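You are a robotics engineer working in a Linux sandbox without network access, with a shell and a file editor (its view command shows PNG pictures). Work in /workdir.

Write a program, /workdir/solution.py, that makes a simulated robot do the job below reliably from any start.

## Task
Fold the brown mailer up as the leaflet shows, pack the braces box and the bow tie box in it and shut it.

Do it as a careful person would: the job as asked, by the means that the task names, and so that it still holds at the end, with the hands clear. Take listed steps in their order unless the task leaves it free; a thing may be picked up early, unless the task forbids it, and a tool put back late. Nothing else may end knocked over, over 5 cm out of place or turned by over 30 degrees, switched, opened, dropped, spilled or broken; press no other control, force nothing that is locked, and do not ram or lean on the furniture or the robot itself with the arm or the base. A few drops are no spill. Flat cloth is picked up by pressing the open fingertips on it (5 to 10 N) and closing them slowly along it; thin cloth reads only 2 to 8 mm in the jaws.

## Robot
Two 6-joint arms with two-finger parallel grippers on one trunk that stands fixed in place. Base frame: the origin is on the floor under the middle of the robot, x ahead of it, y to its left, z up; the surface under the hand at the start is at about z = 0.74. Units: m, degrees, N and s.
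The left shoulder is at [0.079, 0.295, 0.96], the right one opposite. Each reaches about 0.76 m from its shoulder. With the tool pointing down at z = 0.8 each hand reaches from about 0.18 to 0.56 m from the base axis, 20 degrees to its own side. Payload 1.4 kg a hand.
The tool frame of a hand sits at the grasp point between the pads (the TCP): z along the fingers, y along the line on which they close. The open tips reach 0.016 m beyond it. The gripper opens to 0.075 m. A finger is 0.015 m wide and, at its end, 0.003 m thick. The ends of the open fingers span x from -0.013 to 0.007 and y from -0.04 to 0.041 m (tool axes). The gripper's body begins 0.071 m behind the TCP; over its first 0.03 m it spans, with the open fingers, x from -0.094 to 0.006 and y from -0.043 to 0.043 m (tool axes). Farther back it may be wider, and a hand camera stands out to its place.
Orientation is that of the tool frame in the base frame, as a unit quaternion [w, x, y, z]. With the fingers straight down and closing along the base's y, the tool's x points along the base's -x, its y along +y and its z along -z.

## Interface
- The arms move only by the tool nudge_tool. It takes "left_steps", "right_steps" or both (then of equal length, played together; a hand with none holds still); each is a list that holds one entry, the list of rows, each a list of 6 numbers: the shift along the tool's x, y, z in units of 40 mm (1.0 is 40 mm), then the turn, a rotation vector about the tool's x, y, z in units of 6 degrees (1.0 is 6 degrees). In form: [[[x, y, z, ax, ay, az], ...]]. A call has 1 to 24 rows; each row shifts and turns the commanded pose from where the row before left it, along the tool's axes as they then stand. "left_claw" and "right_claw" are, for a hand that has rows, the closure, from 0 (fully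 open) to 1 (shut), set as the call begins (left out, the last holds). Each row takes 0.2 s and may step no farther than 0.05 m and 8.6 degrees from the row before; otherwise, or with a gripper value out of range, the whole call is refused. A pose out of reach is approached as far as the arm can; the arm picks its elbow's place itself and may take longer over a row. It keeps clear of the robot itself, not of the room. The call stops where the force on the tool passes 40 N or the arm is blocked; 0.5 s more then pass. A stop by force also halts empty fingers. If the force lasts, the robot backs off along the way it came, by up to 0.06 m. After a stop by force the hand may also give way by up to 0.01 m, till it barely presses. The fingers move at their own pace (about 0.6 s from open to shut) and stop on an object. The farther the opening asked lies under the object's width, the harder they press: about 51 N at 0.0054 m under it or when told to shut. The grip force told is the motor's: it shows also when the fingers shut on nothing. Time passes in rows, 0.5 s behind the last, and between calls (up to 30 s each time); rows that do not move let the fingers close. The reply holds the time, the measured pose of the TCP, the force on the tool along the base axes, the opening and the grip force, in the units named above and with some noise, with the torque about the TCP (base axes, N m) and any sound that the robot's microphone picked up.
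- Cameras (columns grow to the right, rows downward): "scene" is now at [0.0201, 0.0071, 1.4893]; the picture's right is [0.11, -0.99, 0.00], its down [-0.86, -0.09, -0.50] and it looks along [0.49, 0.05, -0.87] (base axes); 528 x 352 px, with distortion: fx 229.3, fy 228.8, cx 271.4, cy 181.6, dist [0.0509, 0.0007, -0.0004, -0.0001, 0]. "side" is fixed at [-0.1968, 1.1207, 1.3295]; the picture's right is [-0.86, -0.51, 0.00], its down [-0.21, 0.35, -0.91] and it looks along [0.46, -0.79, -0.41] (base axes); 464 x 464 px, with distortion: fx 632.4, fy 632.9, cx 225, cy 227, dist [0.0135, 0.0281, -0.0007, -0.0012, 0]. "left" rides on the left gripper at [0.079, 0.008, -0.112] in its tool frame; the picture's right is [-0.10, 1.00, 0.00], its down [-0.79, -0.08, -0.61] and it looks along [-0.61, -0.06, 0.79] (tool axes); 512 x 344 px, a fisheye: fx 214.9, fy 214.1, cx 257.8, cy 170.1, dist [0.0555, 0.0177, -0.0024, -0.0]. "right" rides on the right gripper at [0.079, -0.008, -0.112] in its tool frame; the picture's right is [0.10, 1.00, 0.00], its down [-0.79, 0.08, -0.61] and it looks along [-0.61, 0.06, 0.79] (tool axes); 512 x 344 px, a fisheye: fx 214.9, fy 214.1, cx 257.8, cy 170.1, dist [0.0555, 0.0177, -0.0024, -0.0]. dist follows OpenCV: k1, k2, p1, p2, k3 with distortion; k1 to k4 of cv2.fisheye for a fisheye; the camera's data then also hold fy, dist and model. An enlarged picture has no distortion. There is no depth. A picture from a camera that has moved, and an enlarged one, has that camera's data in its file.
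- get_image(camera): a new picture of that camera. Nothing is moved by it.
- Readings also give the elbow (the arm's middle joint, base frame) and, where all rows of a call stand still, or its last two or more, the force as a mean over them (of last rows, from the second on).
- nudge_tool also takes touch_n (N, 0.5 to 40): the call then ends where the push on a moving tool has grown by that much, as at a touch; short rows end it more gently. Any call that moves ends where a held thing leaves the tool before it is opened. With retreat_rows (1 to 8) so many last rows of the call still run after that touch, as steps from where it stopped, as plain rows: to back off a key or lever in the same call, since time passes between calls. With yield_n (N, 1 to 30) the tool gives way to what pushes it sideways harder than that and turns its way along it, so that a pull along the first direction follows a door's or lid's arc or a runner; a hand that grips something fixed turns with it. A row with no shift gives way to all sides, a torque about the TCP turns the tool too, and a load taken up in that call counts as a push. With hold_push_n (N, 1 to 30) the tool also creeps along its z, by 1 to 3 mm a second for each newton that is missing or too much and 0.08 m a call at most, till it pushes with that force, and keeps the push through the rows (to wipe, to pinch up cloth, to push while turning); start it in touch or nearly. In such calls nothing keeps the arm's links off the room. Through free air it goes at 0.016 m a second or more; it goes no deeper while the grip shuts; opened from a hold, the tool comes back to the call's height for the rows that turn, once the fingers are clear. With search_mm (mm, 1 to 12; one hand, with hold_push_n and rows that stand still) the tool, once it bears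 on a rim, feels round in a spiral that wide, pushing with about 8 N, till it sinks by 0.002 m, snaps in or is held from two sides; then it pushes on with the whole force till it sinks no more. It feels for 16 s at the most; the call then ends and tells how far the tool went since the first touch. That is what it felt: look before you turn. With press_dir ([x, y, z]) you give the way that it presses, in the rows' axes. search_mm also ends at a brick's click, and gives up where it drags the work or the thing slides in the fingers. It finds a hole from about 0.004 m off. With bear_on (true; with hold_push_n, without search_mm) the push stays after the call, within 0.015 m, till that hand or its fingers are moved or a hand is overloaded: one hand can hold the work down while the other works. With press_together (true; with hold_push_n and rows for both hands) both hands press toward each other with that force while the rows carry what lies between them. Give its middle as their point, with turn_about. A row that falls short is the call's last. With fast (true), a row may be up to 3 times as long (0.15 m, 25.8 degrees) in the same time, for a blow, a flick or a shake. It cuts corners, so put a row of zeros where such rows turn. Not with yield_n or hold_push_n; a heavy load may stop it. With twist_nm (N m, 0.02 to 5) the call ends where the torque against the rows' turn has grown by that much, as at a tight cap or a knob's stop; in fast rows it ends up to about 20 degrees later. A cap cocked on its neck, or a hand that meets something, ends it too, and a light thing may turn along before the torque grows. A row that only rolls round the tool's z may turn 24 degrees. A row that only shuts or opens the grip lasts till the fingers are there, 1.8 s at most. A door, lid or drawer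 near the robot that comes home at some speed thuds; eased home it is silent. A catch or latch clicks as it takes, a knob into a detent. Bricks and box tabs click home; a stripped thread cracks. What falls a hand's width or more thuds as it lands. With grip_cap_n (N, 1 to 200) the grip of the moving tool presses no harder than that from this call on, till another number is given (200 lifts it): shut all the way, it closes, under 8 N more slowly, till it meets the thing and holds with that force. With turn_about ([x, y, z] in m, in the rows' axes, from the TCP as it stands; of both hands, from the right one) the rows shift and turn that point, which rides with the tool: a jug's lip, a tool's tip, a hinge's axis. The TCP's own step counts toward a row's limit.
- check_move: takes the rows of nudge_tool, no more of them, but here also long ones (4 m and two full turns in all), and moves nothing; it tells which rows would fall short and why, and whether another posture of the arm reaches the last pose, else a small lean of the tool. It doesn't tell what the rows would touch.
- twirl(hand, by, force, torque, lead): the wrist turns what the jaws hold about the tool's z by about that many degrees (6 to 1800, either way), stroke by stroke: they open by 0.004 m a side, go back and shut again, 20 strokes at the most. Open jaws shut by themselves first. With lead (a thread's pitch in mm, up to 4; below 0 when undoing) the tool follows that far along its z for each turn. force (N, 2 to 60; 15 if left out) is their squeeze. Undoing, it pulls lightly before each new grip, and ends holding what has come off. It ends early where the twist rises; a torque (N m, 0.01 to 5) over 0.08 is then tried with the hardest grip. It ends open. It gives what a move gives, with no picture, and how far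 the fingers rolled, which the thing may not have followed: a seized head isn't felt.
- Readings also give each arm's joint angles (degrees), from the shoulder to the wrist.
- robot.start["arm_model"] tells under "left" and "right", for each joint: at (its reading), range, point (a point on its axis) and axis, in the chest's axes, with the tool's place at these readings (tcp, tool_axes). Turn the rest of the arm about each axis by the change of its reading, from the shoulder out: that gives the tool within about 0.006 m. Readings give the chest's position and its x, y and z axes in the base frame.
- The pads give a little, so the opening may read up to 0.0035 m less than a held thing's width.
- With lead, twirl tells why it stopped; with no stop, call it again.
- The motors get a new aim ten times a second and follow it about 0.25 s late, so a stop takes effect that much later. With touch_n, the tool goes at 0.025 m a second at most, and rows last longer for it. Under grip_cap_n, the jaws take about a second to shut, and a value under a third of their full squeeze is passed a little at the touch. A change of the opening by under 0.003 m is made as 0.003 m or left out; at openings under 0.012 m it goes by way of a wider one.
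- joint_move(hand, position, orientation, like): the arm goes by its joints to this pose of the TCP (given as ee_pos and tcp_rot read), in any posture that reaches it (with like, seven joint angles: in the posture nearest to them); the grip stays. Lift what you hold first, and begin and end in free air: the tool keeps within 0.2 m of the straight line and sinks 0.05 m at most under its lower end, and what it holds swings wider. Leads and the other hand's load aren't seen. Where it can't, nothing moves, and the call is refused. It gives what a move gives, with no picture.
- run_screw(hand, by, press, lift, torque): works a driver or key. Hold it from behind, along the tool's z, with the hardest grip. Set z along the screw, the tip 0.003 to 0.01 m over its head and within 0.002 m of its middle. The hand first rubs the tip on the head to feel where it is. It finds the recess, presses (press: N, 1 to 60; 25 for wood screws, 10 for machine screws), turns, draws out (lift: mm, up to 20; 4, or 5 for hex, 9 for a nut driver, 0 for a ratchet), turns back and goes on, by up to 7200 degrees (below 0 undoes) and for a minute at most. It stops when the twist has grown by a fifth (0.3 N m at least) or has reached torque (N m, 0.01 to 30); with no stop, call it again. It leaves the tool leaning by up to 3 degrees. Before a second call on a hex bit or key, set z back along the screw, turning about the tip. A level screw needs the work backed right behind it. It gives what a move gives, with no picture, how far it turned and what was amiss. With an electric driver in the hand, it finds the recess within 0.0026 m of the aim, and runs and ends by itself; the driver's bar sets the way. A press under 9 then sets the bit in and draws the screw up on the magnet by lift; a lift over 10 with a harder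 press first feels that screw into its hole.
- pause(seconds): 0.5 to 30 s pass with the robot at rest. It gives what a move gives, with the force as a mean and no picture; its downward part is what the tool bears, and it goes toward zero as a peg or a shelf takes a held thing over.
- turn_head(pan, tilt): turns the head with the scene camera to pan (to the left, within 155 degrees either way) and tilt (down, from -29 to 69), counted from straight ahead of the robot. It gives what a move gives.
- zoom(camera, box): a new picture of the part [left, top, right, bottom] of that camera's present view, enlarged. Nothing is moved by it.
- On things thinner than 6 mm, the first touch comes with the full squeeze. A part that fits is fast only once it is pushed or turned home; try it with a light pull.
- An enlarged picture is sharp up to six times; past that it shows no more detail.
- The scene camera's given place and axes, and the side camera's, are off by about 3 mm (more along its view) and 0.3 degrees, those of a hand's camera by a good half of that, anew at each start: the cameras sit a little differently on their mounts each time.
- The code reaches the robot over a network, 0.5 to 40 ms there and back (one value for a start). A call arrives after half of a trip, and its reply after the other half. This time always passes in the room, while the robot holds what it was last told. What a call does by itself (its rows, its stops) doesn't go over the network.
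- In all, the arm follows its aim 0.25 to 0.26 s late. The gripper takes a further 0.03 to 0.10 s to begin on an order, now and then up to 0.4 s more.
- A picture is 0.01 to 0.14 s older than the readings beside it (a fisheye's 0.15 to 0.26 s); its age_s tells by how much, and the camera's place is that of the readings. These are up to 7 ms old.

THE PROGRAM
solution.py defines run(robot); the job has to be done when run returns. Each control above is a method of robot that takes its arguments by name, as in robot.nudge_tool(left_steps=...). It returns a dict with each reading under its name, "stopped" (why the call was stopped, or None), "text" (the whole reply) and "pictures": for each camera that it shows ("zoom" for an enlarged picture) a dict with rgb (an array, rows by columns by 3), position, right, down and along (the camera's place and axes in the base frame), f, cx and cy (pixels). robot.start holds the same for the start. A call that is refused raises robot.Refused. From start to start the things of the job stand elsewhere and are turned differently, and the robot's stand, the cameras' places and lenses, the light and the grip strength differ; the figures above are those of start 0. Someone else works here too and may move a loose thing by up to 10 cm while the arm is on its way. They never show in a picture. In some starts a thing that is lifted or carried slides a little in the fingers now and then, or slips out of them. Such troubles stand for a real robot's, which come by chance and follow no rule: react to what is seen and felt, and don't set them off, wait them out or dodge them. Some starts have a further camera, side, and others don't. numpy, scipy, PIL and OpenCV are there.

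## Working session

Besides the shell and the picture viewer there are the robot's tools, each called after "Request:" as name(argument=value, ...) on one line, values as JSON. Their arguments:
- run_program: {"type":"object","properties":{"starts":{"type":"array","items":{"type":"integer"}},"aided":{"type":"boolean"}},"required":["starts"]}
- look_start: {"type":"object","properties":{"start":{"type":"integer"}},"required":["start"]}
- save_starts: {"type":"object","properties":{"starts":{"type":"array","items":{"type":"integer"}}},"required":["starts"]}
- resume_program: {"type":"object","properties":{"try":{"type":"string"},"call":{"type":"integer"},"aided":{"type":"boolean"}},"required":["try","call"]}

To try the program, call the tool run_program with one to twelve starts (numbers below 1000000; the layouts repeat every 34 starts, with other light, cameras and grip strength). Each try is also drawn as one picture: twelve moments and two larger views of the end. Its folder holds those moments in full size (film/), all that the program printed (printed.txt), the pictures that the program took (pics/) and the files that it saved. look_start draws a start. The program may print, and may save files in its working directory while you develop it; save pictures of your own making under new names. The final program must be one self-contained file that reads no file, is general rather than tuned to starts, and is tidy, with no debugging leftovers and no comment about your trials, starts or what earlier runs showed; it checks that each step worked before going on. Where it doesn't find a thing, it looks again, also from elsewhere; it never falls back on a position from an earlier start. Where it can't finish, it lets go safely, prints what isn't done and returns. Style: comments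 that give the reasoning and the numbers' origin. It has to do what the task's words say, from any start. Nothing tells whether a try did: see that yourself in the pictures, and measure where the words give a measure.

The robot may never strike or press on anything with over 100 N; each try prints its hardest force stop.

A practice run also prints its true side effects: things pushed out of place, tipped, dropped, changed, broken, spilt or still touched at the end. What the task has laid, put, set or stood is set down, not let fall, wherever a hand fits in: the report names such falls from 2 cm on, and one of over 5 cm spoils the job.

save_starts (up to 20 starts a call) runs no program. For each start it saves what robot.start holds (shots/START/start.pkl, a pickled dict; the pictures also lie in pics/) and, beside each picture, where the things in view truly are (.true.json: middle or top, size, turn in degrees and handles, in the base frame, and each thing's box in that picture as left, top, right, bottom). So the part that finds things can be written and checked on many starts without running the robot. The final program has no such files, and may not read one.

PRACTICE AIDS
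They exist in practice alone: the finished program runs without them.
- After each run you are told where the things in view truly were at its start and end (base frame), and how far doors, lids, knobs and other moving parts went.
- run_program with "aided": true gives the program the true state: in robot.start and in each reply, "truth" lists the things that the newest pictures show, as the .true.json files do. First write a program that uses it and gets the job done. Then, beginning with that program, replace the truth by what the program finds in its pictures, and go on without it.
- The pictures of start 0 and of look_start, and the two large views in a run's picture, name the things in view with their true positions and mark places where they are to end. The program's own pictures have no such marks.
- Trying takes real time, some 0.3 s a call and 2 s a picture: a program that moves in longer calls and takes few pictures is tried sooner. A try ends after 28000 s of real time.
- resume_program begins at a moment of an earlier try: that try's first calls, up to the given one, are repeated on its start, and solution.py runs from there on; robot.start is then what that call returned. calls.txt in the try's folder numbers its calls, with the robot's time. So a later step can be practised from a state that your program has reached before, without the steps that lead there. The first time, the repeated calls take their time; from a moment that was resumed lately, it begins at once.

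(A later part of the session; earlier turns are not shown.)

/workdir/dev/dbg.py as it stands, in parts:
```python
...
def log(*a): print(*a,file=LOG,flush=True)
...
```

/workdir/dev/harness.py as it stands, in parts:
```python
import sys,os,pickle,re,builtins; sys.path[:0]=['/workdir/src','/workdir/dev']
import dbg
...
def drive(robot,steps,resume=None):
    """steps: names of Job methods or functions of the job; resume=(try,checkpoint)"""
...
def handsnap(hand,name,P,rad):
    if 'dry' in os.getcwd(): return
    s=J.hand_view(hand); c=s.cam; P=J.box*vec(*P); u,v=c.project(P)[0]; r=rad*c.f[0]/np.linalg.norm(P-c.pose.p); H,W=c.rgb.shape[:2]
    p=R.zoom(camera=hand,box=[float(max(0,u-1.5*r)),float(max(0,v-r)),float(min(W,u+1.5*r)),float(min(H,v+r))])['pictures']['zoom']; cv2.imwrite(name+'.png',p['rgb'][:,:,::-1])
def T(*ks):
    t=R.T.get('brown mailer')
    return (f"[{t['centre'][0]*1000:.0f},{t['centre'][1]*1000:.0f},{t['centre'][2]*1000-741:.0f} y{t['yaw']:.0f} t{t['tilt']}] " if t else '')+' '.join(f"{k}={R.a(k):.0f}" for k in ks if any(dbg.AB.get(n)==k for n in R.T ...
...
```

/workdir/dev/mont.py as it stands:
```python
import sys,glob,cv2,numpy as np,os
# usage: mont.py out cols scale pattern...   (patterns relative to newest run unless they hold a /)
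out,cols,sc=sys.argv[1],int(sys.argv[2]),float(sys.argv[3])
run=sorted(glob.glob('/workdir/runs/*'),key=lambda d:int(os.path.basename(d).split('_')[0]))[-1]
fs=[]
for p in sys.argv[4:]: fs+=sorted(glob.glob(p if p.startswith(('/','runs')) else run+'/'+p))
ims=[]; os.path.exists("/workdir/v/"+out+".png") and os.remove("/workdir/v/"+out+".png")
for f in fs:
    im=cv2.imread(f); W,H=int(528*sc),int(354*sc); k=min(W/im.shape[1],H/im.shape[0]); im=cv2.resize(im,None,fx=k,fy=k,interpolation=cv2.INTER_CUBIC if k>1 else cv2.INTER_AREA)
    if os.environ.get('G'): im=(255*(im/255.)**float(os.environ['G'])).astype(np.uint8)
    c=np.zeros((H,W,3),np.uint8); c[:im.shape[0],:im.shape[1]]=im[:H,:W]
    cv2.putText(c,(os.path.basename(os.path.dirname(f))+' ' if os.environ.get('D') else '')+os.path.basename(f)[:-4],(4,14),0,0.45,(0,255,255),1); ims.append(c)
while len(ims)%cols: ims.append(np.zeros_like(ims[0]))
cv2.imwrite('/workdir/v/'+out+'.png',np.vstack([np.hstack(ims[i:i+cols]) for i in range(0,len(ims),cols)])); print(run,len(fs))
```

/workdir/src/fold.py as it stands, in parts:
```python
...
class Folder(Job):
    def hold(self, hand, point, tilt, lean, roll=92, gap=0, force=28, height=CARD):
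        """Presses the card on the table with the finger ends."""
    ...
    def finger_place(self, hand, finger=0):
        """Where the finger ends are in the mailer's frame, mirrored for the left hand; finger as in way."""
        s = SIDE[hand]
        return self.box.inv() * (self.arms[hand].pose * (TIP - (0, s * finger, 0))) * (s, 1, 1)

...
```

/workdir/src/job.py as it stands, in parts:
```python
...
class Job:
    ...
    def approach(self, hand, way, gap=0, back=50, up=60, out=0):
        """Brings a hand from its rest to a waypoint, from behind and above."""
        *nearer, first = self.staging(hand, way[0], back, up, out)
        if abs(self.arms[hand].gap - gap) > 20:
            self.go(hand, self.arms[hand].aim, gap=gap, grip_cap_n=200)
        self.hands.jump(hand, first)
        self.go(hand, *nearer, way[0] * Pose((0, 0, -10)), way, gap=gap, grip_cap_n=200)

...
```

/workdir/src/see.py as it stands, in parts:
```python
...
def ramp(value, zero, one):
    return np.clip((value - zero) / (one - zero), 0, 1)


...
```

Request:
run_program(starts=[1,2,29,9,19,3], aided=true)

```text
start 1: the program ran to its end; ended at 375 s after 267 calls; force stops 5, the hardest at 42 N; side effects: wj mailer is still touched; picture: runs/080_start1/film.png
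truly, at the start (base frame, m): brown mailer middle [0.502, -0.087, 0.741], turned 58.0 degrees; braces box middle [0.561, -0.458, 0.749], turned 61.0 degrees; brown mailer inside top [0.499, -0.084, 0.743], turned 58.0 degrees; bow tie box middle [0.417, 0.412, 0.749], turned -70.0 degrees; brown mailer left inner wall middle [0.401, -0.249, 0.741], turned to 0.0 degrees (shut 90.0, open 0.0); brown mailer right lid wing middle [0.41, 0.093, 0.741], turned to 0.0 degrees (shut 90.0, open 0.0); brown mailer tuck flap middle [0.286, 0.047, 0.741], turned to -0.0 degrees (shut 90.0, open 0.0); brown mailer left wall top middle [0.419, -0.221, 0.741], turned to 0.0 degrees (shut 90.0, open 0.0)
truly, at the end (base frame, m): brown mailer middle [0.44, 0.0, 0.741], turned -91.0 degrees; braces box middle [0.561, -0.458, 0.749], turned 61.0 degrees; brown mailer inside top [0.444, 0.0, 0.743], turned -91.0 degrees; bow tie box middle [0.417, 0.412, 0.749], turned -70.0 degrees; brown mailer left front ear middle [0.357, 0.116, 0.747], turned to 0.1 degrees (shut 90.0, open 0.0); brown mailer back wall middle [0.527, -0.002, 0.744], turned to 5.0 degrees (shut 90.0, open 0.0); brown mailer front wall middle [0.354, 0.001, 0.747], turned to 10.0 degrees (shut 90.0, open 0.0); brown mailer right outer wall middle [0.438, -0.124, 0.742], turned to 0.4 degrees (shut 90.0, open 0.0); brown mailer right back ear middle [0.524, -0.117, 0.744], turned to 0.7 degrees (shut 90.0, open 0.0); brown mailer left outer wall middle [0.442, 0.124, 0.742], turned to 0.1 degrees (shut 90.0, open 0.0); brown mailer left back ear middle [0.527, 0.113, 0.745], turned to 1.2 degrees (shut 90.0, open 0.0); brown mailer right wall top middle [0.437, -0.158, 0.743], turned to 16.7 degrees (shut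 90.0, open 0.0); brown mailer right front ear middle [0.353, -0.114, 0.747], turned to 0.7 degrees (shut 90.0, open 0.0); brown mailer lid middle [0.612, -0.003, 0.751], turned to -0.5 degrees (shut 90.0, open 0.0); brown mailer left wall top middle [0.443, 0.157, 0.742], turned to 0.5 degrees (shut 90.0, open 0.0); brown mailer left inner wall middle [0.443, 0.191, 0.742], turned to 0.3 degrees (shut 90.0, open 0.0)
truly, parts that move: brown mailer left inner wall turns from 90 (shut) to 0 (open) degrees: 0 at the start, 0 to 0.4 on the way, 0.3 at the end; brown mailer right lid wing turns from 90 (shut) to 0 (open) degrees: 0 at the start, 0 to 0.2 on the way, 0.1 at the end; brown mailer tuck flap turns from 90 (shut) to 0 (open) degrees: -0 at the start, -0 to 0.1 on the way, 0.1 at the end; brown mailer left wall top turns from 90 (shut) to 0 (open) degrees: 0 at the start, -0.3 to 0.5 on the way, 0.5 at the end; brown mailer left outer wall turns from 90 (shut) to 0 (open) degrees: -0 at the start, -0 to 3.3 on the way, 0.1 at the end; brown mailer left front ear turns from 90 (shut) to 0 (open) degrees: -0 at the start, -0 to 0.2 on the way, 0.1 at the end; brown mailer left back ear turns from 90 (shut) to 0 (open) degrees: 0 at the start, 0 to 1.3 on the way, 1.2 at the end; brown mailer back wall turns from 90 (shut) to 0 (open) degrees: -0 at the start, -0.4 to 22 on the way, 5 at the end

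start 2: the program ran to its end; ended at 350 s after 260 calls; force stops 4, the hardest at 45 N; side effects: wj mailer is still touched; picture: runs/080_start2/film.png
truly, at the start (base frame, m): brown mailer middle [0.448, -0.141, 0.741], turned -82.0 degrees; braces box middle [0.497, -0.549, 0.749], turned -20.0 degrees; brown mailer inside top [0.452, -0.141, 0.743], turned -82.0 degrees; bow tie box middle [0.565, 0.263, 0.749], turned -151.0 degrees; brown mailer right inner wall middle [0.476, -0.33, 0.741], turned to 0.0 degrees (shut 90.0, open 0.0); brown mailer right front ear middle [0.38, -0.268, 0.741], turned to -0.0 degrees (shut 90.0, open 0.0); brown mailer right wall top middle [0.471, -0.298, 0.741], turned to 0.0 degrees (shut 90.0, open 0.0); brown mailer left inner wall middle [0.42, 0.048, 0.741], turned to 0.0 degrees (shut 90.0, open 0.0); brown mailer right outer wall middle [0.466, -0.264, 0.741], turned to -0.0 degrees (shut 90.0, open 0.0)
truly, at the end (base frame, m): brown mailer middle [0.446, 0.016, 0.741], turned -90.0 degrees; braces box middle [0.497, -0.549, 0.749], turned -20.0 degrees; brown mailer inside top [0.45, 0.016, 0.743], turned -90.0 degrees; bow tie box middle [0.486, 0.376, 0.749], turned -179.0 degrees; brown mailer left front ear middle [0.361, 0.13, 0.748], turned to 0.4 degrees (shut 90.0, open 0.0); brown mailer back wall middle [0.534, 0.017, 0.743], turned to 2.5 degrees (shut 90.0, open 0.0); brown mailer front wall middle [0.36, 0.016, 0.748], turned to 12.4 degrees (shut 90.0, open 0.0); brown mailer right outer wall middle [0.447, -0.108, 0.742], turned to 0.5 degrees (shut 90.0, open 0.0); brown mailer right back ear middle [0.533, -0.098, 0.743], turned to 0.6 degrees (shut 90.0,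 open 0.0); brown mailer left outer wall middle [0.446, 0.14, 0.742], turned to 0.2 degrees (shut 90.0, open 0.0); brown mailer left back ear middle [0.531, 0.131, 0.743], turned to 1.2 degrees (shut 90.0, open 0.0); brown mailer right wall top middle [0.447, -0.142, 0.743], turned to 17.9 degrees (shut 90.0, open 0.0); brown mailer lid middle [0.619, 0.017, 0.746], turned to -0.5 degrees (shut 90.0, open 0.0); brown mailer right front ear middle [0.362, -0.099, 0.748], turned to 0.9 degrees (shut 90.0, open 0.0); brown mailer left wall top middle [0.445, 0.174, 0.742], turned to 0.1 degrees (shut 90.0, open 0.0); brown mailer left inner wall middle [0.445, 0.207, 0.742], turned to -0.0 degrees (shut 90.0, open 0.0)
truly, parts that move: brown mailer right inner wall turns from 90 (shut) to 0 (open) degrees: 0 at the start, -1.6 to 12.6 on the way, 1.3 at the end; brown mailer right front ear turns from 90 (shut) to 0 (open) degrees: -0 at the start, -1.3 to 1.3 on the way, 0.9 at the end; brown mailer right wall top turns from 90 (shut) to 0 (open) degrees: 0 at the start, 0 to 60.1 on the way, 17.9 at the end; brown mailer left inner wall turns from 90 (shut) to 0 (open) degrees: 0 at the start, 0 to 0.3 on the way, -0 at the end; brown mailer right outer wall turns from 90 (shut) to 0 (open) degrees: -0 at the start, -0.9 to 11.7 on the way, 0.5 at the end; brown mailer front wall turns from 90 (shut) to 0 (open) degrees: 0 at the start, 0 to 62.8 on the way, 12.4 at the end; brown mailer right back ear turns from 90 (shut) to 0 (open) degrees: 0 at the start, 0 to 0.7 on the way, 0.6 at the end; brown mailer left back ear turns from 90 (shut) to 0 (open) degrees: 0 at the start, 0 to 1.4 on the way, 1.2 at the end

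start 29: the program ran to its end; ended at 569 s after 388 calls; force stops 7, the hardest at 51 N; side effects: wj mailer is still touched; picture: runs/080_start29/film.png
truly, at the start (base frame, m): brown mailer middle [0.49, -0.205, 0.741], turned 38.0 degrees; braces box middle [0.405, -0.464, 0.749], turned -39.0 degrees; brown mailer inside top [0.488, -0.202, 0.743], turned 38.0 degrees; bow tie box middle [0.497, 0.14, 0.749], turned -120.0 degrees; brown mailer left inner wall middle [0.34, -0.323, 0.741], turned to 0.0 degrees (shut 90.0, open 0.0); brown mailer left wall top middle [0.366, -0.303, 0.741], turned to 0.0 degrees (shut 90.0, open 0.0); brown mailer left front ear middle [0.452, -0.344, 0.741], turned to -0.0 degrees (shut 90.0, open 0.0); brown mailer left outer wall middle [0.393, -0.282, 0.741], turned to -0.0 degrees (shut 90.0, open 0.0); brown mailer tuck flap middle [0.334, -0.005, 0.741], turned to -0.0 degrees (shut 90.0, open 0.0)
truly, at the end (base frame, m): brown mailer middle [0.453, 0.008, 0.741], turned -95.0 degrees; braces box middle [0.405, -0.464, 0.749], turned -39.0 degrees; brown mailer inside top [0.457, 0.008, 0.743], turned -95.0 degrees; bow tie box middle [0.491, 0.372, 0.749], turned -180.0 degrees; brown mailer right front ear middle [0.358, -0.099, 0.746], turned to -0.2 degrees (shut 90.0, open 0.0); brown mailer back wall middle [0.54, 0.0, 0.745], turned to 5.8 degrees (shut 90.0, open 0.0); brown mailer right wall top middle [0.439, -0.149, 0.743], turned to 16.7 degrees (shut 90.0, open 0.0); brown mailer left outer wall middle [0.464, 0.131, 0.742], turned to 0.1 degrees (shut 90.0, open 0.0); brown mailer right outer wall middle [0.442, -0.116, 0.742], turned to 0.0 degrees (shut 90.0,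 open 0.0); brown mailer front wall middle [0.367, 0.016, 0.747], turned to 10.0 degrees (shut 90.0, open 0.0); brown mailer right inner wall middle [0.436, -0.181, 0.752], turned to 0.7 degrees (shut 90.0, open 0.0); brown mailer left back ear middle [0.548, 0.115, 0.745], turned to 0.8 degrees (shut 90.0, open 0.0); brown mailer left wall top middle [0.467, 0.165, 0.742], turned to -0.0 degrees (shut 90.0, open 0.0); brown mailer left front ear middle [0.378, 0.13, 0.747], turned to 0.4 degrees (shut 90.0, open 0.0); brown mailer right back ear middle [0.528, -0.114, 0.745], turned to 0.6 degrees (shut 90.0, open 0.0); brown mailer lid middle [0.624, -0.007, 0.753], turned to -0.6 degrees (shut 90.0, open 0.0)
truly, parts that move: brown mailer left inner wall turns from 90 (shut) to 0 (open) degrees: 0 at the start, 0 to 0.2 on the way, 0 at the end; brown mailer left wall top turns from 90 (shut) to 0 (open) degrees: 0 at the start, -0.2 to 0.4 on the way, -0 at the end; brown mailer left front ear turns from 90 (shut) to 0 (open) degrees: -0 at the start, -0 to 0.4 on the way, 0.4 at the end; brown mailer left outer wall turns from 90 (shut) to 0 (open) degrees: -0 at the start, -0 to 3.6 on the way, 0.1 at the end; brown mailer tuck flap turns from 90 (shut) to 0 (open) degrees: -0 at the start, -0 to 0.5 on the way, 0.4 at the end; brown mailer left back ear turns from 90 (shut) to 0 (open) degrees: 0 at the start, 0 to 1.4 on the way, 0.8 at the end; brown mailer front wall turns from 90 (shut) to 0 (open) degrees: 0 at the start, 0 to 63.1 on the way, 10 at the end; brown mailer left lid wing turns from 90 (shut) to 0 (open) degrees: 0 at the start, 0 to 0.3 on the way, 0.3 at the end

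start 9: the program ran to its end; ended at 99 s after 100 calls; force stops 1, the hardest at 41 N; side effects: wj mailer front is still touched; wj mailer lid is still touched; picture: runs/080_start9/film.png
truly, at the start (base frame, m): brown mailer middle [0.349, 0.031, 0.741], turned 38.0 degrees; braces box middle [0.332, -0.346, 0.749], turned -149.0 degrees; brown mailer inside top [0.347, 0.034, 0.743], turned 38.0 degrees; bow tie box middle [0.368, 0.365, 0.749], turned -71.0 degrees; brown mailer back wall middle [0.295, 0.1, 0.741], turned to -0.0 degrees (shut 90.0, open 0.0); brown mailer lid middle [0.242, 0.167, 0.741], turned to -0.0 degrees (shut 90.0, open 0.0); brown mailer right lid wing middle [0.324, 0.232, 0.741], turned to 0.0 degrees (shut 90.0, open 0.0); brown mailer right back ear middle [0.386, 0.17, 0.741], turned to 0.0 degrees (shut 90.0, open 0.0); brown mailer left outer wall middle [0.252, -0.045, 0.741], turned to -0.0 degrees (shut 90.0, open 0.0); brown mailer left wall top middle [0.225, -0.066, 0.741], turned to 0.0 degrees (shut 90.0, open 0.0); brown mailer left front ear middle [0.312, -0.107, 0.741], turned to -0.0 degrees (shut 90.0, open 0.0); brown mailer left inner wall middle [0.199, -0.087, 0.741], turned to 0.0 degrees (shut 90.0, open 0.0); brown mailer tuck flap middle [0.192, 0.231, 0.741], turned to -0.0 degrees (shut 90.0, open 0.0); brown mailer left lid wing middle [0.16, 0.103, 0.741], turned to 0.0 degrees (shut 90.0, open 0.0); brown mailer left back ear middle [0.206, 0.027, 0.741], turned to 0.0 degrees (shut 90.0, open 0.0); brown mailer right outer wall middle [0.447, 0.108, 0.741], turned to -0.0 degrees (shut 90.0, open 0.0)
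truly, at the end (base frame, m): brown mailer middle [0.361, -0.024, 0.742], turned 11.0 degrees; braces box middle [0.34, -0.377, 0.749], turned -179.0 degrees; brown mailer inside top [0.36, -0.02, 0.743], turned 11.0 degrees; bow tie box middle [0.366, 0.372, 0.749], turned -179.0 degrees; brown mailer right front ear middle [0.489, -0.087, 0.742], turned to 0.1 degrees (shut 90.0, open 0.0); brown mailer lid middle [0.329, 0.145, 0.741], turned to -0.0 degrees (shut 90.0, open 0.0); brown mailer tuck flap middle [0.314, 0.226, 0.742], turned to 0.3 degrees (shut 90.0, open 0.0); brown mailer front wall middle [0.377, -0.109, 0.742], turned to -0.0 degrees (shut 90.0, open 0.0); brown mailer right lid wing middle [0.432, 0.165, 0.742], turned to 0.3 degrees (shut 90.0, open 0.0); brown mailer right outer wall middle [0.483, -0.002, 0.742], turned to 0.0 degrees (shut 90.0, open 0.0); brown mailer back wall middle [0.345, 0.062, 0.742], turned to -0.0 degrees (shut 90.0, open 0.0); brown mailer right wall top middle [0.516, 0.005, 0.742], turned to -0.0 degrees (shut 90.0, open 0.0); brown mailer right back ear middle [0.458, 0.081, 0.742], turned to 0.3 degrees (shut 90.0, open 0.0); brown mailer left lid wing middle [0.226, 0.127, 0.742], turned to 0.6 degrees (shut 90.0, open 0.0); brown mailer right inner wall middle [0.549, 0.011, 0.742], turned to -0.0 degrees (shut 90.0, open 0.0); brown mailer left front ear middle [0.263, -0.129, 0.742], turned to 0.2 degrees (shut 90.0, open 0.0)
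truly, parts that move: brown mailer back wall turns from 90 (shut) to 0 (open) degrees: -0 at the start, -0 to -0 on the way, -0 at the end; brown mailer lid turns from 90 (shut) to 0 (open) degrees: -0 at the start, -0 to -0 on the way, -0 at the end; brown mailer right lid wing turns from 90 (shut) to 0 (open) degrees: 0 at the start, 0 to 0.3 on the way, 0.3 at the end; brown mailer right back ear turns from 90 (shut) to 0 (open) degrees: 0 at the start, 0 to 0.3 on the way, 0.3 at the end; brown mailer left outer wall turns from 90 (shut) to 0 (open) degrees: -0 at the start, -0 to 0.1 on the way, 0.1 at the end; brown mailer left wall top turns from 90 (shut) to 0 (open) degrees: 0 at the start, 0 to 0 on the way, -0 at the end; brown mailer left front ear turns from 90 (shut) to 0 (open) degrees: -0 at the start, -0 to 0.2 on the way, 0.2 at the end; brown mailer left inner wall turns from 90 (shut) to 0 (open) degrees: 0 at the start, 0 to 0 on the way, -0 at the end

start 19: the program ran to its end; ended at 102 s after 100 calls; force stops 1, the hardest at 40 N; side effects: wj mailer front is still touched; wj mailer lid is still touched; picture: runs/080_start19/film.png
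truly, at the start (base frame, m): brown mailer middle [0.353, 0.096, 0.741], turned 38.0 degrees; braces box middle [0.46, -0.17, 0.749], turned 164.0 degrees; brown mailer inside top [0.35, 0.099, 0.743], turned 38.0 degrees; bow tie box middle [0.495, 0.344, 0.749], turned 132.0 degrees; brown mailer tuck flap middle [0.195, 0.295, 0.741], turned to -0.0 degrees (shut 90.0, open 0.0); brown mailer right lid wing middle [0.327, 0.296, 0.741], turned to 0.0 degrees (shut 90.0, open 0.0); brown mailer lid middle [0.246, 0.231, 0.741], turned to -0.0 degrees (shut 90.0, open 0.0); brown mailer right back ear middle [0.39, 0.234, 0.741], turned to 0.0 degrees (shut 90.0, open 0.0); brown mailer left lid wing middle [0.163, 0.167, 0.741], turned to 0.0 degrees (shut 90.0, open 0.0); brown mailer back wall middle [0.299, 0.164, 0.741], turned to -0.0 degrees (shut 90.0, open 0.0)
truly, at the end (base frame, m): brown mailer middle [0.385, 0.006, 0.742], turned -1.0 degrees; braces box middle [0.455, -0.378, 0.749], turned 180.0 degrees; brown mailer inside top [0.385, 0.01, 0.743], turned -1.0 degrees; bow tie box middle [0.484, 0.371, 0.749], turned 179.0 degrees; brown mailer front wall middle [0.382, -0.081, 0.742], turned to -0.0 degrees (shut 90.0, open 0.0); brown mailer lid middle [0.389, 0.179, 0.741], turned to 0.0 degrees (shut 90.0, open 0.0); brown mailer tuck flap middle [0.391, 0.26, 0.742], turned to 0.4 degrees (shut 90.0, open 0.0); brown mailer right lid wing middle [0.493, 0.177, 0.742], turned to 0.4 degrees (shut 90.0, open 0.0); brown mailer right front ear middle [0.497, -0.082, 0.742], turned to 0.3 degrees (shut 90.0, open 0.0); brown mailer back wall middle [0.387, 0.093, 0.742], turned to -0.0 degrees (shut 90.0, open 0.0); brown mailer left lid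 wing middle [0.285, 0.182, 0.742], turned to 0.5 degrees (shut 90.0, open 0.0); brown mailer right back ear middle [0.502, 0.089, 0.742], turned to 0.4 degrees (shut 90.0, open 0.0); brown mailer right outer wall middle [0.509, 0.003, 0.742], turned to 0.0 degrees (shut 90.0, open 0.0); brown mailer left front ear middle [0.267, -0.076, 0.742], turned to 0.3 degrees (shut 90.0, open 0.0); brown mailer right wall top middle [0.542, 0.002, 0.742], turned to 0.0 degrees (shut 90.0, open 0.0); brown mailer left back ear middle [0.272, 0.095, 0.742], turned to 0.5 degrees (shut 90.0, open 0.0)
truly, parts that move: brown mailer tuck flap turns from 90 (shut) to 0 (open) degrees: -0 at the start, -0 to 0.4 on the way, 0.4 at the end; brown mailer right lid wing turns from 90 (shut) to 0 (open) degrees: 0 at the start, 0 to 0.4 on the way, 0.4 at the end; brown mailer lid turns from 90 (shut) to 0 (open) degrees: -0 at the start, -0 to -0 on the way, 0 at the end; brown mailer right back ear turns from 90 (shut) to 0 (open) degrees: 0 at the start, 0 to 0.4 on the way, 0.4 at the end; brown mailer left lid wing turns from 90 (shut) to 0 (open) degrees: 0 at the start, 0 to 0.5 on the way, 0.5 at the end; brown mailer back wall turns from 90 (shut) to 0 (open) degrees: -0 at the start, -0 to -0 on the way, -0 at the end; brown mailer right wall top turns from 90 (shut) to 0 (open) degrees: 0 at the start, 0 to 0 on the way, 0 at the end; brown mailer right inner wall turns from 90 (shut) to 0 (open) degrees: 0 at the start, 0 to 0 on the way, -0 at the end

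start 3: the program ran to its end; ended at 433 s after 300 calls; force stops 1, the hardest at 40 N; side effects: wj mailer is still touched; picture: runs/080_start3/film.png
truly, at the start (base frame, m): brown mailer middle [0.405, 0.004, 0.741], turned -142.0 degrees; braces box middle [0.326, -0.359, 0.749], turned 177.0 degrees; brown mailer inside top [0.408, 0.001, 0.743], turned -142.0 degrees; bow tie box middle [0.437, 0.364, 0.749], turned 86.0 degrees; brown mailer front wall middle [0.352, 0.072, 0.741], turned to 0.0 degrees (shut 90.0, open 0.0); brown mailer right front ear middle [0.262, 0.001, 0.741], turned to -0.0 degrees (shut 90.0, open 0.0); brown mailer left front ear middle [0.443, 0.142, 0.741], turned to -0.0 degrees (shut 90.0, open 0.0); brown mailer right wall top middle [0.281, -0.093, 0.741], turned to 0.0 degrees (shut 90.0, open 0.0); brown mailer right back ear middle [0.367, -0.134, 0.741], turned to 0.0 degrees (shut 90.0, open 0.0); brown mailer right inner wall middle [0.255, -0.114, 0.741], turned to 0.0 degrees (shut 90.0, open 0.0); brown mailer right outer wall middle [0.307, -0.072, 0.741], turned to -0.0 degrees (shut 90.0, open 0.0); brown mailer left outer wall middle [0.503, 0.08, 0.741], turned to -0.0 degrees (shut 90.0, open 0.0); brown mailer right lid wing middle [0.429, -0.197, 0.741], turned to 0.0 degrees (shut 90.0, open 0.0); brown mailer left wall top middle [0.53, 0.101, 0.741], turned to 0.0 degrees (shut 90.0, open 0.0); brown mailer back wall middle [0.459, -0.065, 0.741], turned to -0.0 degrees (shut 90.0, open 0.0); brown mailer left inner wall middle [0.556, 0.122, 0.741], turned to 0.0 degrees (shut 90.0, open 0.0)
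truly, at the end (base frame, m): brown mailer middle [0.392, 0.063, 0.741], turned -97.0 degrees; braces box middle [0.324, -0.376, 0.749], turned -180.0 degrees; brown mailer inside top [0.396, 0.063, 0.743], turned -97.0 degrees; bow tie box middle [0.432, 0.372, 0.749], turned 1.0 degrees; brown mailer back wall middle [0.478, 0.053, 0.741], turned to 0.0 degrees (shut 90.0, open 0.0); brown mailer left outer wall middle [0.406, 0.187, 0.742], turned to 0.0 degrees (shut 90.0, open 0.0); brown mailer front wall middle [0.306, 0.074, 0.742], turned to 0.0 degrees (shut 90.0, open 0.0); brown mailer left back ear middle [0.49, 0.167, 0.742], turned to 0.2 degrees (shut 90.0, open 0.0); brown mailer left wall top middle [0.41, 0.22, 0.742], turned to -0.1 degrees (shut 90.0, open 0.0); brown mailer left front ear middle [0.32, 0.188, 0.742], turned to 0.1 degrees (shut 90.0, open 0.0); brown mailer right outer wall middle [0.377, -0.06, 0.742], turned to 0.0 degrees (shut 90.0, open 0.0); brown mailer right back ear middle [0.463, -0.061, 0.742], turned to 0.2 degrees (shut 90.0, open 0.0); brown mailer lid middle [0.563, 0.043, 0.742], turned to -0.0 degrees (shut 90.0, open 0.0); brown mailer right front ear middle [0.293, -0.041, 0.742], turned to 0.0 degrees (shut 90.0, open 0.0); brown mailer left inner wall middle [0.414, 0.253, 0.742], turned to 0.1 degrees (shut 90.0, open 0.0); brown mailer left lid wing middle [0.576, 0.147, 0.742], turned to 0.1 degrees (shut 90.0, open 0.0)
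truly, parts that move: brown mailer front wall turns from 90 (shut) to 0 (open) degrees: 0 at the start, 0 to 0.2 on the way, 0 at the end; brown mailer right front ear turns from 90 (shut) to 0 (open) degrees: -0 at the start, -0 to 0.1 on the way, 0 at the end; brown mailer left front ear turns from 90 (shut) to 0 (open) degrees: -0 at the start, -0 to 0.2 on the way, 0.1 at the end; brown mailer right wall top turns from 90 (shut) to 0 (open) degrees: 0 at the start, -0.2 to 5.3 on the way, -0.1 at the end; brown mailer right back ear turns from 90 (shut) to 0 (open) degrees: 0 at the start, 0 to 0.2 on the way, 0.2 at the end; brown mailer right inner wall turns from 90 (shut) to 0 (open) degrees: 0 at the start, 0 to 4.9 on the way, 0 at the end; brown mailer right outer wall turns from 90 (shut) to 0 (open) degrees: -0 at the start, -0.1 to 5.7 on the way, 0 at the end; brown mailer left outer wall turns from 90 (shut) to 0 (open) degrees: -0 at the start, -0 to 0.2 on the way, 0 at the end
```

```bash
cd /workdir && dev/S 080 ">>|cal |near" ; sed -n '/== recal/,$p' runs/080_start2/log.txt | cut -c1-130 | head -32; sed -n '/== recal/,$p' runs/080_start3/log.txt | cut -c1-130 | head -12
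```

```text
[1] to_440 call 259 t 360 STOPPED fold_front stopped in row 3 (left hand): the force on the tool passed its limit at 40 N (the readings are from after the stop); the commanded pose is now the measured one ['fold_front:152', 'g 
  near 304.0 far 740.0
  cal 0.99 [16] [505.9 -74.  740. ] 59.764103316196966 [502,-87,0 y58 t0] 
  cal 1.29 [16, 16] [417.2  -3.8 740. ] -91.87455429199002 [415,-14,1 y-93 t0] 
== recal call 144 t 139
   >> 187 stopped in row 2 (left hand): the force on the tool passed its limit a []
   >> 189 stopped in row 2 (left hand): the force on the tool passed its limit a []
   >> 191 stopped in row 4 (left hand): the force on the tool passed its limit a []
   >> 193 stopped in row 13 (left hand): the force on the tool passed its limit  []
   >> 266 stopped in row 3 (left hand): the force on the tool passed its limit a []
[2] to_440 call 252 t 336 STOPPED fold_front stopped in row 4 (left hand): the force on the tool passed its limit at 40 N (the readings are from after the stop); the commanded pose is now the measured one ['fold_front:152', 'g 
  near 292.0 far 812.0
  cal 0.68 [16] [ 444.6 -145.7  740. ] -82.12464628026223 [448,-141,0 y-82 t0] 
  cal 0.98 [16, 16] [408.7   6.8 740. ] -92.73235130263416 [411,12,1 y-92 t0] 
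== recal call 138 t 120
   >> 181 stopped in row 3 (left hand): the force on the tool passed its limit a []
   >> 183 stopped in row 2 (left hand): the force on the tool passed its limit a []
   >> 185 stopped in row 14 (left hand): the force on the tool passed its limit  []
   >> 259 stopped in row 4 (left hand): the force on the tool passed its limit a []
[3] fold_front call 283 t 398 STOPPED fold_ears_front joint_move was refused: it found no way there; nothing moved ['fold_ears:198', 'fold_ear:172', 'approach:153', 'jump:133'] 
  near 200.0 far 712.0
  cal 0.88 [16] [396.6   1.8 740. ] -142.52417360153416 [405,4,0 y-142 t0] 
  cal 1.03 [16, 16] [372.5   0.9 740. ] -90.16336582666952 [381,3,1 y-90 t0] 
== recal call 160 t 149
   >> 173 stopped in row 14 (left hand): the force on the tool passed its limit  []
   >> 288  ['left hand out of reach, approached as far as the arm can: row 3 (row 3: the arm would meet']
   >> 289  ['left hand out of reach, approached as far as the arm can: row 1 (row 1: the arm would meet']
   >> 290  ['left hand out of reach, approached as far as the arm can: row 1 (row 1: the arm would meet']
   >> 293  ['left hand out of reach, approached as far as the arm can: row 2 (row 2: joint 6 at its end']
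[9] park_bowtiebox call 87 t 78 STOPPED place_blank stopped in row 16 (left hand): the force on the tool passed its limit at 41 N (the readings are from after the stop); the commanded pose is now the measured one ['place_blank:227', 
  near 188.0 far 620.0
  cal 0.55 [16] [348.1  29.6 740. ] 37.97535904759102 [349,31,0 y38 t0] 
   >> 100 stopped in row 16 (left hand): the force on the tool passed its limit  []
[19] park_bowtiebox call 87 t 80 STOPPED place_blank stopped in row 21 (left hand): the force on the tool passed its limit at 40 N (the readings are from after the stop); the commanded pose is now the measured one ['place_blank:227', 
  near 196.0 far 640.0
  cal 0.66 [16] [355.4  94.7 740. ] 38.20193829168835 [353,96,0 y38 t0] 
   >> 100 stopped in row 21 (left hand): the force on the tool passed its limit  []
[29] fold_front call 368 t 521 STOPPED fold_ears_front stopped in row 11 (right hand): the force on the tool passed its limit at 51 N (the readings are from after the stop); the commanded pose is now the measured one ['fold_ears:19 
  near 296.0 far 703.2
  cal 0.53 [16] [ 486.2 -205.5  740. ] 37.967311184680995 [490,-205,0 y38 t0] 
  cal 0.81 [16, 16] [404.3  -0.1 740. ] -88.08192330775879 [408,1,1 y-88 t0] 
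== recal call 247 t 269
   >> 290 stopped in row 2 (left hand): the force on the tool passed its limit a []
   >> 292 stopped in row 3 (left hand): the force on the tool passed its limit a []
   >> 294 stopped in row 3 (left hand): the force on the tool passed its limit a []
   >> 296 stopped in row 12 (left hand): the force on the tool passed its limit  []
   >> 356 stopped in row 9 (right hand): the force on the tool passed its limit  []
   >> 358 stopped in row 5 (right hand): the force on the tool passed its limit  []
   >> 387 stopped in row 11 (right hand): the force on the tool passed its limit []
== recal call 138 t 120
  hold [28.1  1.9  0. ] [-0.3 -0.1 20.2]
  lifted [216.    0.   -2.5] [411,12,0 y-92 t0] ro=6 rt=5 ri=5 lo=0 lt=0 li=-0
  lifted [215.1   0.   -2.5] [411,12,0 y-92 t0] ro=7 rt=6 ri=6 lo=0 lt=0 li=-0
  pinched 2.1 [411,11,0 y-92 t0] ro=10 rt=12 ri=13 lo=0 lt=0 li=-0
   ~~ 158 nudge_tool [ 2. -4.  0.] -1.0 start_walls:103/cock_side:65/hold:15
  hold [-128.2   -4.9   -6.7] [ 3.2 -3.2 24.2]
  cocked [412,7,0 y-93 t0] ro=1 rt=60 ri=12 lo=0 lt=0 li=-0
  hold [ -3.7 -83.5  -3.4] [ 0.1  1.  25.6]
   ~~ 169 nudge_tool [-31.   1.  50.] 0.0 start_walls:104/start_wall:91
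  tipped [382,9,51 y-93 t62] F=62 B=-0 lid=-0 ro=2 rt=33 ri=2
   ~~ 171 nudge_tool [ 25.  -1. -28.] 0.0 start_walls:104/start_wall:94
   ~~ 174 nudge_tool [  2.   0. -23.] 1.0 start_walls:104/start_wall:96
  set [407,8,1 y-92 t1] F=26 B=1 lid=0 ro=1 rt=35 ri=2
   ~~ 175 nudge_tool [ 36. -14.  12.] -23.0 start_walls:106/shift_blank:114
   ~~ 176 nudge_tool [  0.   0. -12.] -1.0 start_walls:107/start_wall:86
  hold [-4.3 68.7 -4.6] [-0.4 -0.1 27. ]
   >> 181 stopped in row 3 (left hand): the force on the tool passed its limit a []
   >> 183 stopped in row 2 (left hand): the force on the tool passed its limit a []
   ~~ 185 nudge_tool [ 12. -10.  18.] 5.0 start_walls:107/start_wall:91
   >> 185 stopped in row 14 (left hand): the force on the tool passed its limit  []
   ~~ 186 nudge_tool [ 0.  0. -5.] 1.0 start_walls:107/start_wall:91
   ~~ 187 nudge_tool [ 1. -1.  5.] 0.0 start_walls:107/start_wall:91
  tipped [455,-17,18 y-109 t18] F=26 B=18 lid=1 ro=2 rt=50 ri=5
   ~~ 189 nudge_tool [  5.   5. -18.] -9.0 start_walls:107/start_wall:94
   ~~ 190 nudge_tool [15. -1.  6.] -4.0 start_walls:107/start_wall:95/release:19/withdraw:158
   ~~ 192 nudge_tool [ 4.  6. 12.] -3.0 start_walls:107/start_wall:96
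  set [481,-8,18 y-125 t17] F=26 B=4 lid=-0 ro=-0 rt=27 ri=3
   ~~ 193 nudge_tool [-21.   4. -16.] 5.0 start_walls:108/let_go_side:73
  free [460,-4,2 y-120 t1] F=26 B=2
== start_walls call 197 t 238
  hold [149.8 -12.8  -2.2] [ 1.   0.1 27.5]
== recal call 160 t 149
  hold [27.7  1.3  0.1] [ 0.  -0.1 20.9]
  lifted [216.7   0.   -1.7] [381,3,0 y-90 t0] ro=6 rt=5 ri=5 lo=0 lt=-0 li=0
  lifted [216.8   0.   -1.7] [381,3,0 y-90 t0] ro=5 rt=5 ri=5 lo=0 lt=-0 li=0
   >> 173 stopped in row 14 (left hand): the force on the tool passed its limit  []
  pinched 0.0 [382,5,0 y-89 t0] ro=0 rt=1 ri=1 lo=0 lt=-0 li=0
  hold [-123.5   -7.9   -8.7] [ 1.9 -2.1 23.5]
  cocked [381,5,0 y-89 t0] ro=-0 rt=1 ri=1 lo=0 lt=-0 li=0
  hold [ -2.6 -82.2  -3.7] [ 0.3 -1.  26.6]
  tipped [382,4,1 y-89 t0] F=0 B=-0 lid=0 ro=0 rt=1 ri=1
  set [382,4,1 y-89 t0] F=0 B=-0 lid=-0 ro=0 rt=1 ri=1
  hold [-4.  68.7 -3.9] [ 1.  -1.1 26.9]
```

```bash
cd /workdir && cat > solution.py <<'E'
import sys; sys.path.insert(0,'/workdir/dev')
from harness import *
def sc(j):
    self=j; hand='right'
    self.hold("left", (25, 5), 20, 3, force=18)
    def edge(out, z, tilt=8, push=0, down=0):
        return self.way(hand, origin + (out, 0, z), tilt, 15 * ramp(tilt, 10, 55), push=(-push, 0, -down), finger=30)
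    origin = vec(217, 0, 0)
    self.approach(hand, edge(12, 15), gap=60)
    self.go(hand, edge(12, -6), step=4)
    origin[2] = self.finger_place(hand, 30)[2]
    for lift in range(2):
        self.go(hand, edge(8, 0, down=1.5), edge(-3, 0, push=4, down=1.5), step=2)
        origin[0] = self.finger_place(hand, 30)[0]
        self.go(hand, edge(0, 0, push=4.5), edge(-2, 26, 3, 4), step=3)
        if not lift:
            self.go(hand, edge(0, 3, push=3), edge(8, 0), step=3)
    W=[edge(-2.7,26,12,4),edge(-3.3,26,21,4),edge(-4, 26, 30, 4),edge(-7,26,38,3), edge(-11, 26, 45, 2),edge(-15,25,48,1.5),edge(-19,24,50,1),edge(-23,23,52,.5), edge(-28, 22, 55)]
    for i,w in enumerate(W):
        self.go(hand,w,step=4,turn=4); R.get_image(camera='scene')
        log(i,self.finger_place(hand,30),self.arms['right'].force,self.arms['left'].force,self.finger_place('left'),T('ro','rt','ri','lo'))
        if i in (2,4,6,8): handsnap('right',f's_{i}',(217,0,25),45)
def run(robot): drive(robot,[sc],('080_start3','recal'))
E
```

```text
(no output)
```

Request:
resume_program(try="080_start3", call=160, aided=true)

```text
start 3: the program ran to its end; ended at 184 s after 42 calls; force stops 0; side effects: wj mailer is still touched; wj mailer right inner is still touched; picture: runs/081_start3/film.png
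truly, at the start (base frame, m): brown mailer middle [0.405, 0.004, 0.741], turned -142.0 degrees; braces box middle [0.326, -0.359, 0.749], turned 177.0 degrees; brown mailer inside top [0.408, 0.001, 0.743], turned -142.0 degrees; bow tie box middle [0.437, 0.364, 0.749], turned 86.0 degrees; brown mailer front wall middle [0.352, 0.072, 0.741], turned to 0.0 degrees (shut 90.0, open 0.0); brown mailer right front ear middle [0.262, 0.001, 0.741], turned to -0.0 degrees (shut 90.0, open 0.0); brown mailer left front ear middle [0.443, 0.142, 0.741], turned to -0.0 degrees (shut 90.0, open 0.0); brown mailer right wall top middle [0.281, -0.093, 0.741], turned to 0.0 degrees (shut 90.0, open 0.0); brown mailer right back ear middle [0.367, -0.134, 0.741], turned to 0.0 degrees (shut 90.0, open 0.0); brown mailer right inner wall middle [0.255, -0.114, 0.741], turned to 0.0 degrees (shut 90.0, open 0.0); brown mailer right outer wall middle [0.307, -0.072, 0.741], turned to -0.0 degrees (shut 90.0, open 0.0); brown mailer left outer wall middle [0.503, 0.08, 0.741], turned to -0.0 degrees (shut 90.0, open 0.0); brown mailer right lid wing middle [0.429, -0.197, 0.741], turned to 0.0 degrees (shut 90.0, open 0.0); brown mailer left wall top middle [0.53, 0.101, 0.741], turned to 0.0 degrees (shut 90.0, open 0.0); brown mailer back wall middle [0.459, -0.065, 0.741], turned to -0.0 degrees (shut 90.0, open 0.0); brown mailer left inner wall middle [0.556, 0.122, 0.741], turned to 0.0 degrees (shut 90.0, open 0.0)
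truly, at the end (base frame, m): brown mailer middle [0.381, 0.003, 0.741], turned -90.0 degrees; braces box middle [0.324, -0.376, 0.749], turned -180.0 degrees; brown mailer inside top [0.385, 0.003, 0.743], turned -90.0 degrees; bow tie box middle [0.432, 0.372, 0.749], turned 1.0 degrees; brown mailer right inner wall middle [0.382, -0.185, 0.766], turned to 5.2 degrees (shut 90.0, open 0.0); brown mailer right wall top middle [0.382, -0.154, 0.754], turned to 5.9 degrees (shut 90.0, open 0.0); brown mailer right outer wall middle [0.381, -0.121, 0.747], turned to 10.6 degrees (shut 90.0, open 0.0); brown mailer back wall middle [0.468, 0.003, 0.741], turned to 0.0 degrees (shut 90.0, open 0.0); brown mailer left outer wall middle [0.38, 0.127, 0.742], turned to 0.0 degrees (shut 90.0, open 0.0); brown mailer front wall middle [0.294, 0.002, 0.742], turned to 0.1 degrees (shut 90.0, open 0.0); brown mailer left back ear middle [0.466, 0.118, 0.742], turned to 0.2 degrees (shut 90.0, open 0.0); brown mailer right front ear middle [0.296, -0.113, 0.742], turned to 0.1 degrees (shut 90.0, open 0.0); brown mailer left front ear middle [0.295, 0.117, 0.742], turned to 0.1 degrees (shut 90.0, open 0.0); brown mailer right back ear middle [0.467, -0.112, 0.742], turned to 0.0 degrees (shut 90.0, open 0.0); brown mailer left wall top middle [0.38, 0.161, 0.742], turned to -0.1 degrees (shut 90.0, open 0.0); brown mailer left inner wall middle [0.38, 0.194, 0.742], turned to 0.1 degrees (shut 90.0, open 0.0)
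truly, parts that move: brown mailer front wall turns from 90 (shut) to 0 (open) degrees: 0 at the start, 0 to 0.2 on the way, 0.1 at the end; brown mailer right front ear turns from 90 (shut) to 0 (open) degrees: -0 at the start, -0 to 0.1 on the way, 0.1 at the end; brown mailer left front ear turns from 90 (shut) to 0 (open) degrees: -0 at the start, -0 to 0.1 on the way, 0.1 at the end; brown mailer right wall top turns from 90 (shut) to 0 (open) degrees: 0 at the start, -0.2 to 6.2 on the way, 5.9 at the end; brown mailer right back ear turns from 90 (shut) to 0 (open) degrees: 0 at the start, 0 to 0 on the way, 0 at the end; brown mailer right inner wall turns from 90 (shut) to 0 (open) degrees: 0 at the start, 0 to 5.8 on the way, 5.2 at the end; brown mailer right outer wall turns from 90 (shut) to 0 (open) degrees: -0 at the start, -0 to 10.6 on the way, 10.6 at the end; brown mailer left outer wall turns from 90 (shut) to 0 (open) degrees: -0 at the start, -0 to -0 on the way, 0 at the end
```

```bash
cd /workdir && dev/L; G=0.6 python3 dev/mont.py m 4 0.8 's_*.png'
```

```text
  hold [28.   1.2  0.1] [-1.3  1.4 21. ]
0 [214.9  -0.   24.1] [ 1.2 -3.  -1.4] [ 0.8  0.9 19.6] [27.7  1.2  0.2] [381,3,0 y-90 t0] ro=6 rt=5 ri=5 lo=0
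1 [215.1  -0.1  24.2] [ 2.6 -2.5 -0.3] [ 0.1  0.9 20.5] [27.7  1.2  0.2] [381,3,0 y-90 t0] ro=6 rt=6 ri=5 lo=0
2 [215.1   0.   23. ] [ 2.  -2.9 -0.6] [ 0.2  0.6 20.7] [27.8  1.2  0.2] [381,3,0 y-90 t0] ro=6 rt=6 ri=5 lo=0
3 [212.2  -0.3  23.2] [-0.4 -3.3  0.8] [ 0.2  0.7 20.8] [27.8  1.2  0.2] [381,3,0 y-90 t0] ro=7 rt=6 ri=5 lo=0
4 [207.2  -0.1  24.3] [ 2.4 -3.1 -1.5] [-0.6 -0.1 20.2] [27.8  1.2  0.2] [381,3,0 y-90 t0] ro=9 rt=6 ri=5 lo=0
5 [205.1  -0.6  22.1] [-1.8 -2.1  0.9] [ 0.1 -0.6 20.3] [27.8  1.3  0.2] [381,3,0 y-90 t0] ro=9 rt=6 ri=5 lo=0
6 [201.    0.   22.2] [-0.2 -0.9  1. ] [-0.7 -0.2 20.8] [27.8  1.3  0.2] [381,3,0 y-90 t0] ro=10 rt=6 ri=5 lo=0
7 [200.  -0.  19.] [ 0.4 -3.8  0.9] [-0.5  0.4 20. ] [27.8  1.3  0.2] [381,3,0 y-90 t0] ro=9 rt=6 ri=6 lo=0
8 [192.3   0.2  18.5] [ 0.4 -0.2  0.5] [-0.1  0.3 20.5] [27.8  1.3  0.2] [381,3,0 y-90 t0] ro=10 rt=6 ri=5 lo=0
== sc call 202 t 184
/workdir/runs/081_start3 4
```

View /workdir/v/m.png

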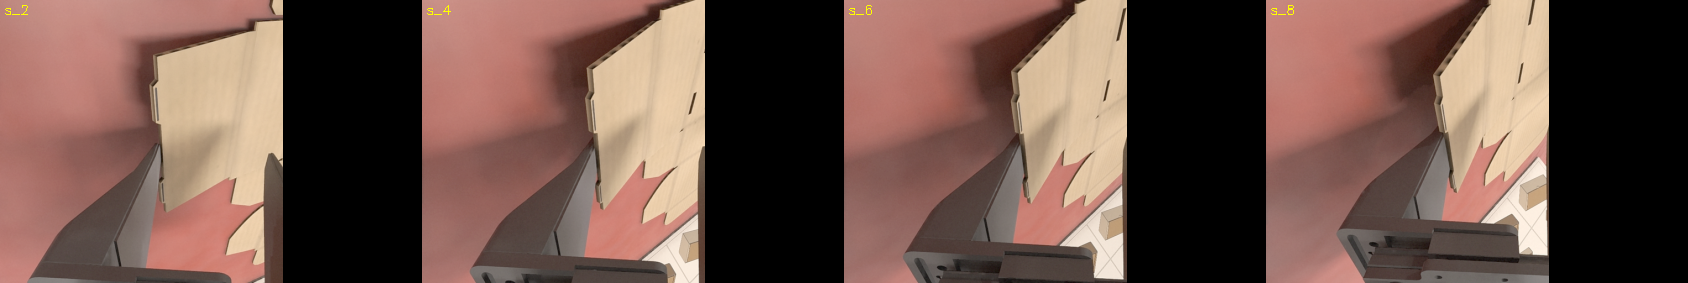

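```bash
cd /workdir && cat > solution.py <<'E'
def run(robot):
    print(robot.start['text'][:1500])
    for c in ('side',):
        p=robot.get_image(camera=c)
E
sed -n '168,176p' runs/080_start3/calls.txt
```

```text
168 162.2 s nudge_tool
169 164.5 s nudge_tool
170 167.0 s nudge_tool
171 169.0 s nudge_tool
172 171.5 s nudge_tool
173 174.7 s nudge_tool
174 176.2 s nudge_tool
175 178.1 s nudge_tool
176 179.3 s nudge_tool
```

Request:
resume_program(try="080_start3", call=173, aided=false)

```text
start 3: the program ran to its end; ended at 175 s after 1 calls; force stops 1, the hardest at 40 N; side effects: wj mailer is still touched; picture: runs/082_start3/film.png
truly, at the start (base frame, m): brown mailer middle [0.405, 0.004, 0.741], turned -142.0 degrees; braces box middle [0.326, -0.359, 0.749], turned 177.0 degrees; brown mailer inside top [0.408, 0.001, 0.743], turned -142.0 degrees; bow tie box middle [0.437, 0.364, 0.749], turned 86.0 degrees; brown mailer front wall middle [0.352, 0.072, 0.741], turned to 0.0 degrees (shut 90.0, open 0.0); brown mailer right front ear middle [0.262, 0.001, 0.741], turned to -0.0 degrees (shut 90.0, open 0.0); brown mailer left front ear middle [0.443, 0.142, 0.741], turned to -0.0 degrees (shut 90.0, open 0.0); brown mailer right wall top middle [0.281, -0.093, 0.741], turned to 0.0 degrees (shut 90.0, open 0.0); brown mailer right back ear middle [0.367, -0.134, 0.741], turned to 0.0 degrees (shut 90.0, open 0.0); brown mailer right inner wall middle [0.255, -0.114, 0.741], turned to 0.0 degrees (shut 90.0, open 0.0); brown mailer right outer wall middle [0.307, -0.072, 0.741], turned to -0.0 degrees (shut 90.0, open 0.0); brown mailer left outer wall middle [0.503, 0.08, 0.741], turned to -0.0 degrees (shut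 90.0, open 0.0); brown mailer right lid wing middle [0.429, -0.197, 0.741], turned to 0.0 degrees (shut 90.0, open 0.0); brown mailer left wall top middle [0.53, 0.101, 0.741], turned to 0.0 degrees (shut 90.0, open 0.0); brown mailer back wall middle [0.459, -0.065, 0.741], turned to -0.0 degrees (shut 90.0, open 0.0); brown mailer left inner wall middle [0.556, 0.122, 0.741], turned to 0.0 degrees (shut 90.0, open 0.0)
truly, at the end (base frame, m): brown mailer middle [0.382, 0.005, 0.741], turned -89.0 degrees; braces box middle [0.324, -0.376, 0.749], turned -180.0 degrees; brown mailer inside top [0.386, 0.005, 0.743], turned -89.0 degrees; bow tie box middle [0.432, 0.372, 0.749], turned 1.0 degrees; brown mailer right inner wall middle [0.383, -0.186, 0.743], turned to 1.0 degrees (shut 90.0, open 0.0); brown mailer right wall top middle [0.383, -0.152, 0.742], turned to 0.9 degrees (shut 90.0, open 0.0); brown mailer back wall middle [0.469, 0.006, 0.742], turned to 0.0 degrees (shut 90.0, open 0.0); brown mailer left outer wall middle [0.38, 0.129, 0.742], turned to 0.2 degrees (shut 90.0, open 0.0); brown mailer right outer wall middle [0.383, -0.119, 0.742], turned to 0.4 degrees (shut 90.0, open 0.0); brown mailer front wall middle [0.295, 0.005, 0.742], turned to 0.2 degrees (shut 90.0, open 0.0); brown mailer left back ear middle [0.466, 0.121, 0.742], turned to 0.2 degrees (shut 90.0, open 0.0); brown mailer left front ear middle [0.295, 0.119, 0.742], turned to 0.2 degrees (shut 90.0, open 0.0); brown mailer left wall top middle [0.38, 0.163, 0.742], turned to -0.1 degrees (shut 90.0, open 0.0); brown mailer right front ear middle [0.297, -0.11, 0.742], turned to 0.1 degrees (shut 90.0, open 0.0); brown mailer right back ear middle [0.468, -0.109, 0.742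], turned to 0.2 degrees (shut 90.0, open 0.0); brown mailer left inner wall middle [0.38, 0.196, 0.742], turned to 0.1 degrees (shut 90.0, open 0.0)
truly, parts that move: brown mailer front wall turns from 90 (shut) to 0 (open) degrees: 0 at the start, 0 to 0.2 on the way, 0.2 at the end; brown mailer right front ear turns from 90 (shut) to 0 (open) degrees: -0 at the start, -0 to 0.1 on the way, 0.1 at the end; brown mailer left front ear turns from 90 (shut) to 0 (open) degrees: -0 at the start, -0 to 0.2 on the way, 0.2 at the end; brown mailer right wall top turns from 90 (shut) to 0 (open) degrees: 0 at the start, -0.1 to 5.3 on the way, 0.9 at the end; brown mailer right back ear turns from 90 (shut) to 0 (open) degrees: 0 at the start, 0 to 0.2 on the way, 0.2 at the end; brown mailer right inner wall turns from 90 (shut) to 0 (open) degrees: 0 at the start, 0 to 4.9 on the way, 1 at the end; brown mailer right outer wall turns from 90 (shut) to 0 (open) degrees: -0 at the start, -0 to 5.7 on the way, 0.4 at the end; brown mailer left outer wall turns from 90 (shut) to 0 (open) degrees: -0 at the start, -0 to 0.2 on the way, 0.2 at the end
time: 174.7
left_ee_pos: [0.3847, 0.0295, 0.7622]
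left_tcp_rot: [0.151, 0.717, 0.673, -0.094]
left_ft_force: [0.1, -0.4, 2.6]
left_moment: [0.05, 0.05, -0.04]
left_finger_gap: 0.0
left_finger_force: 0.1
left_joint angles: [39.4, 39.0, 0.0, 104.5, 20.3, 77.1, -52.5]
left_elbow: [0.2039, 0.1819, 1.165]
right_ee_pos: [0.3757, -0.2032, 0.7855]
right_tcp_rot: [0.142, 0.022, 0.927, 0.346]
right_ft_force: [0.4, -0.8, -0.2]
right_moment: [-0.09, -0.05, 0.0]
right_finger_gap: 0.0604
right_finger_force: 0.1
right_joint angles: [-2.8, 28.0, 0.0, 131.0, 2.1, 49.6, 7.0]
right_elbow: [0.2039, -0.307, 1.1929]
right joints allow a turn about the tool's z of: [110.0, -130.0]
chest position: [-0.0001, 0.0001, 0.9601]
chest axes: [[1.0, 0.0, 0.0], [0.0, 1.0, 0.0], [0.0, 0.0, 1.0]]
head pan, tilt: [0.1, 60.0]
stops so far: 1, the hardest at 40 N
stopped in row 14 (left hand): the force on the tool passed its limit at 40 N (the readings are from after the stop); the commanded pose is now the measured one
```

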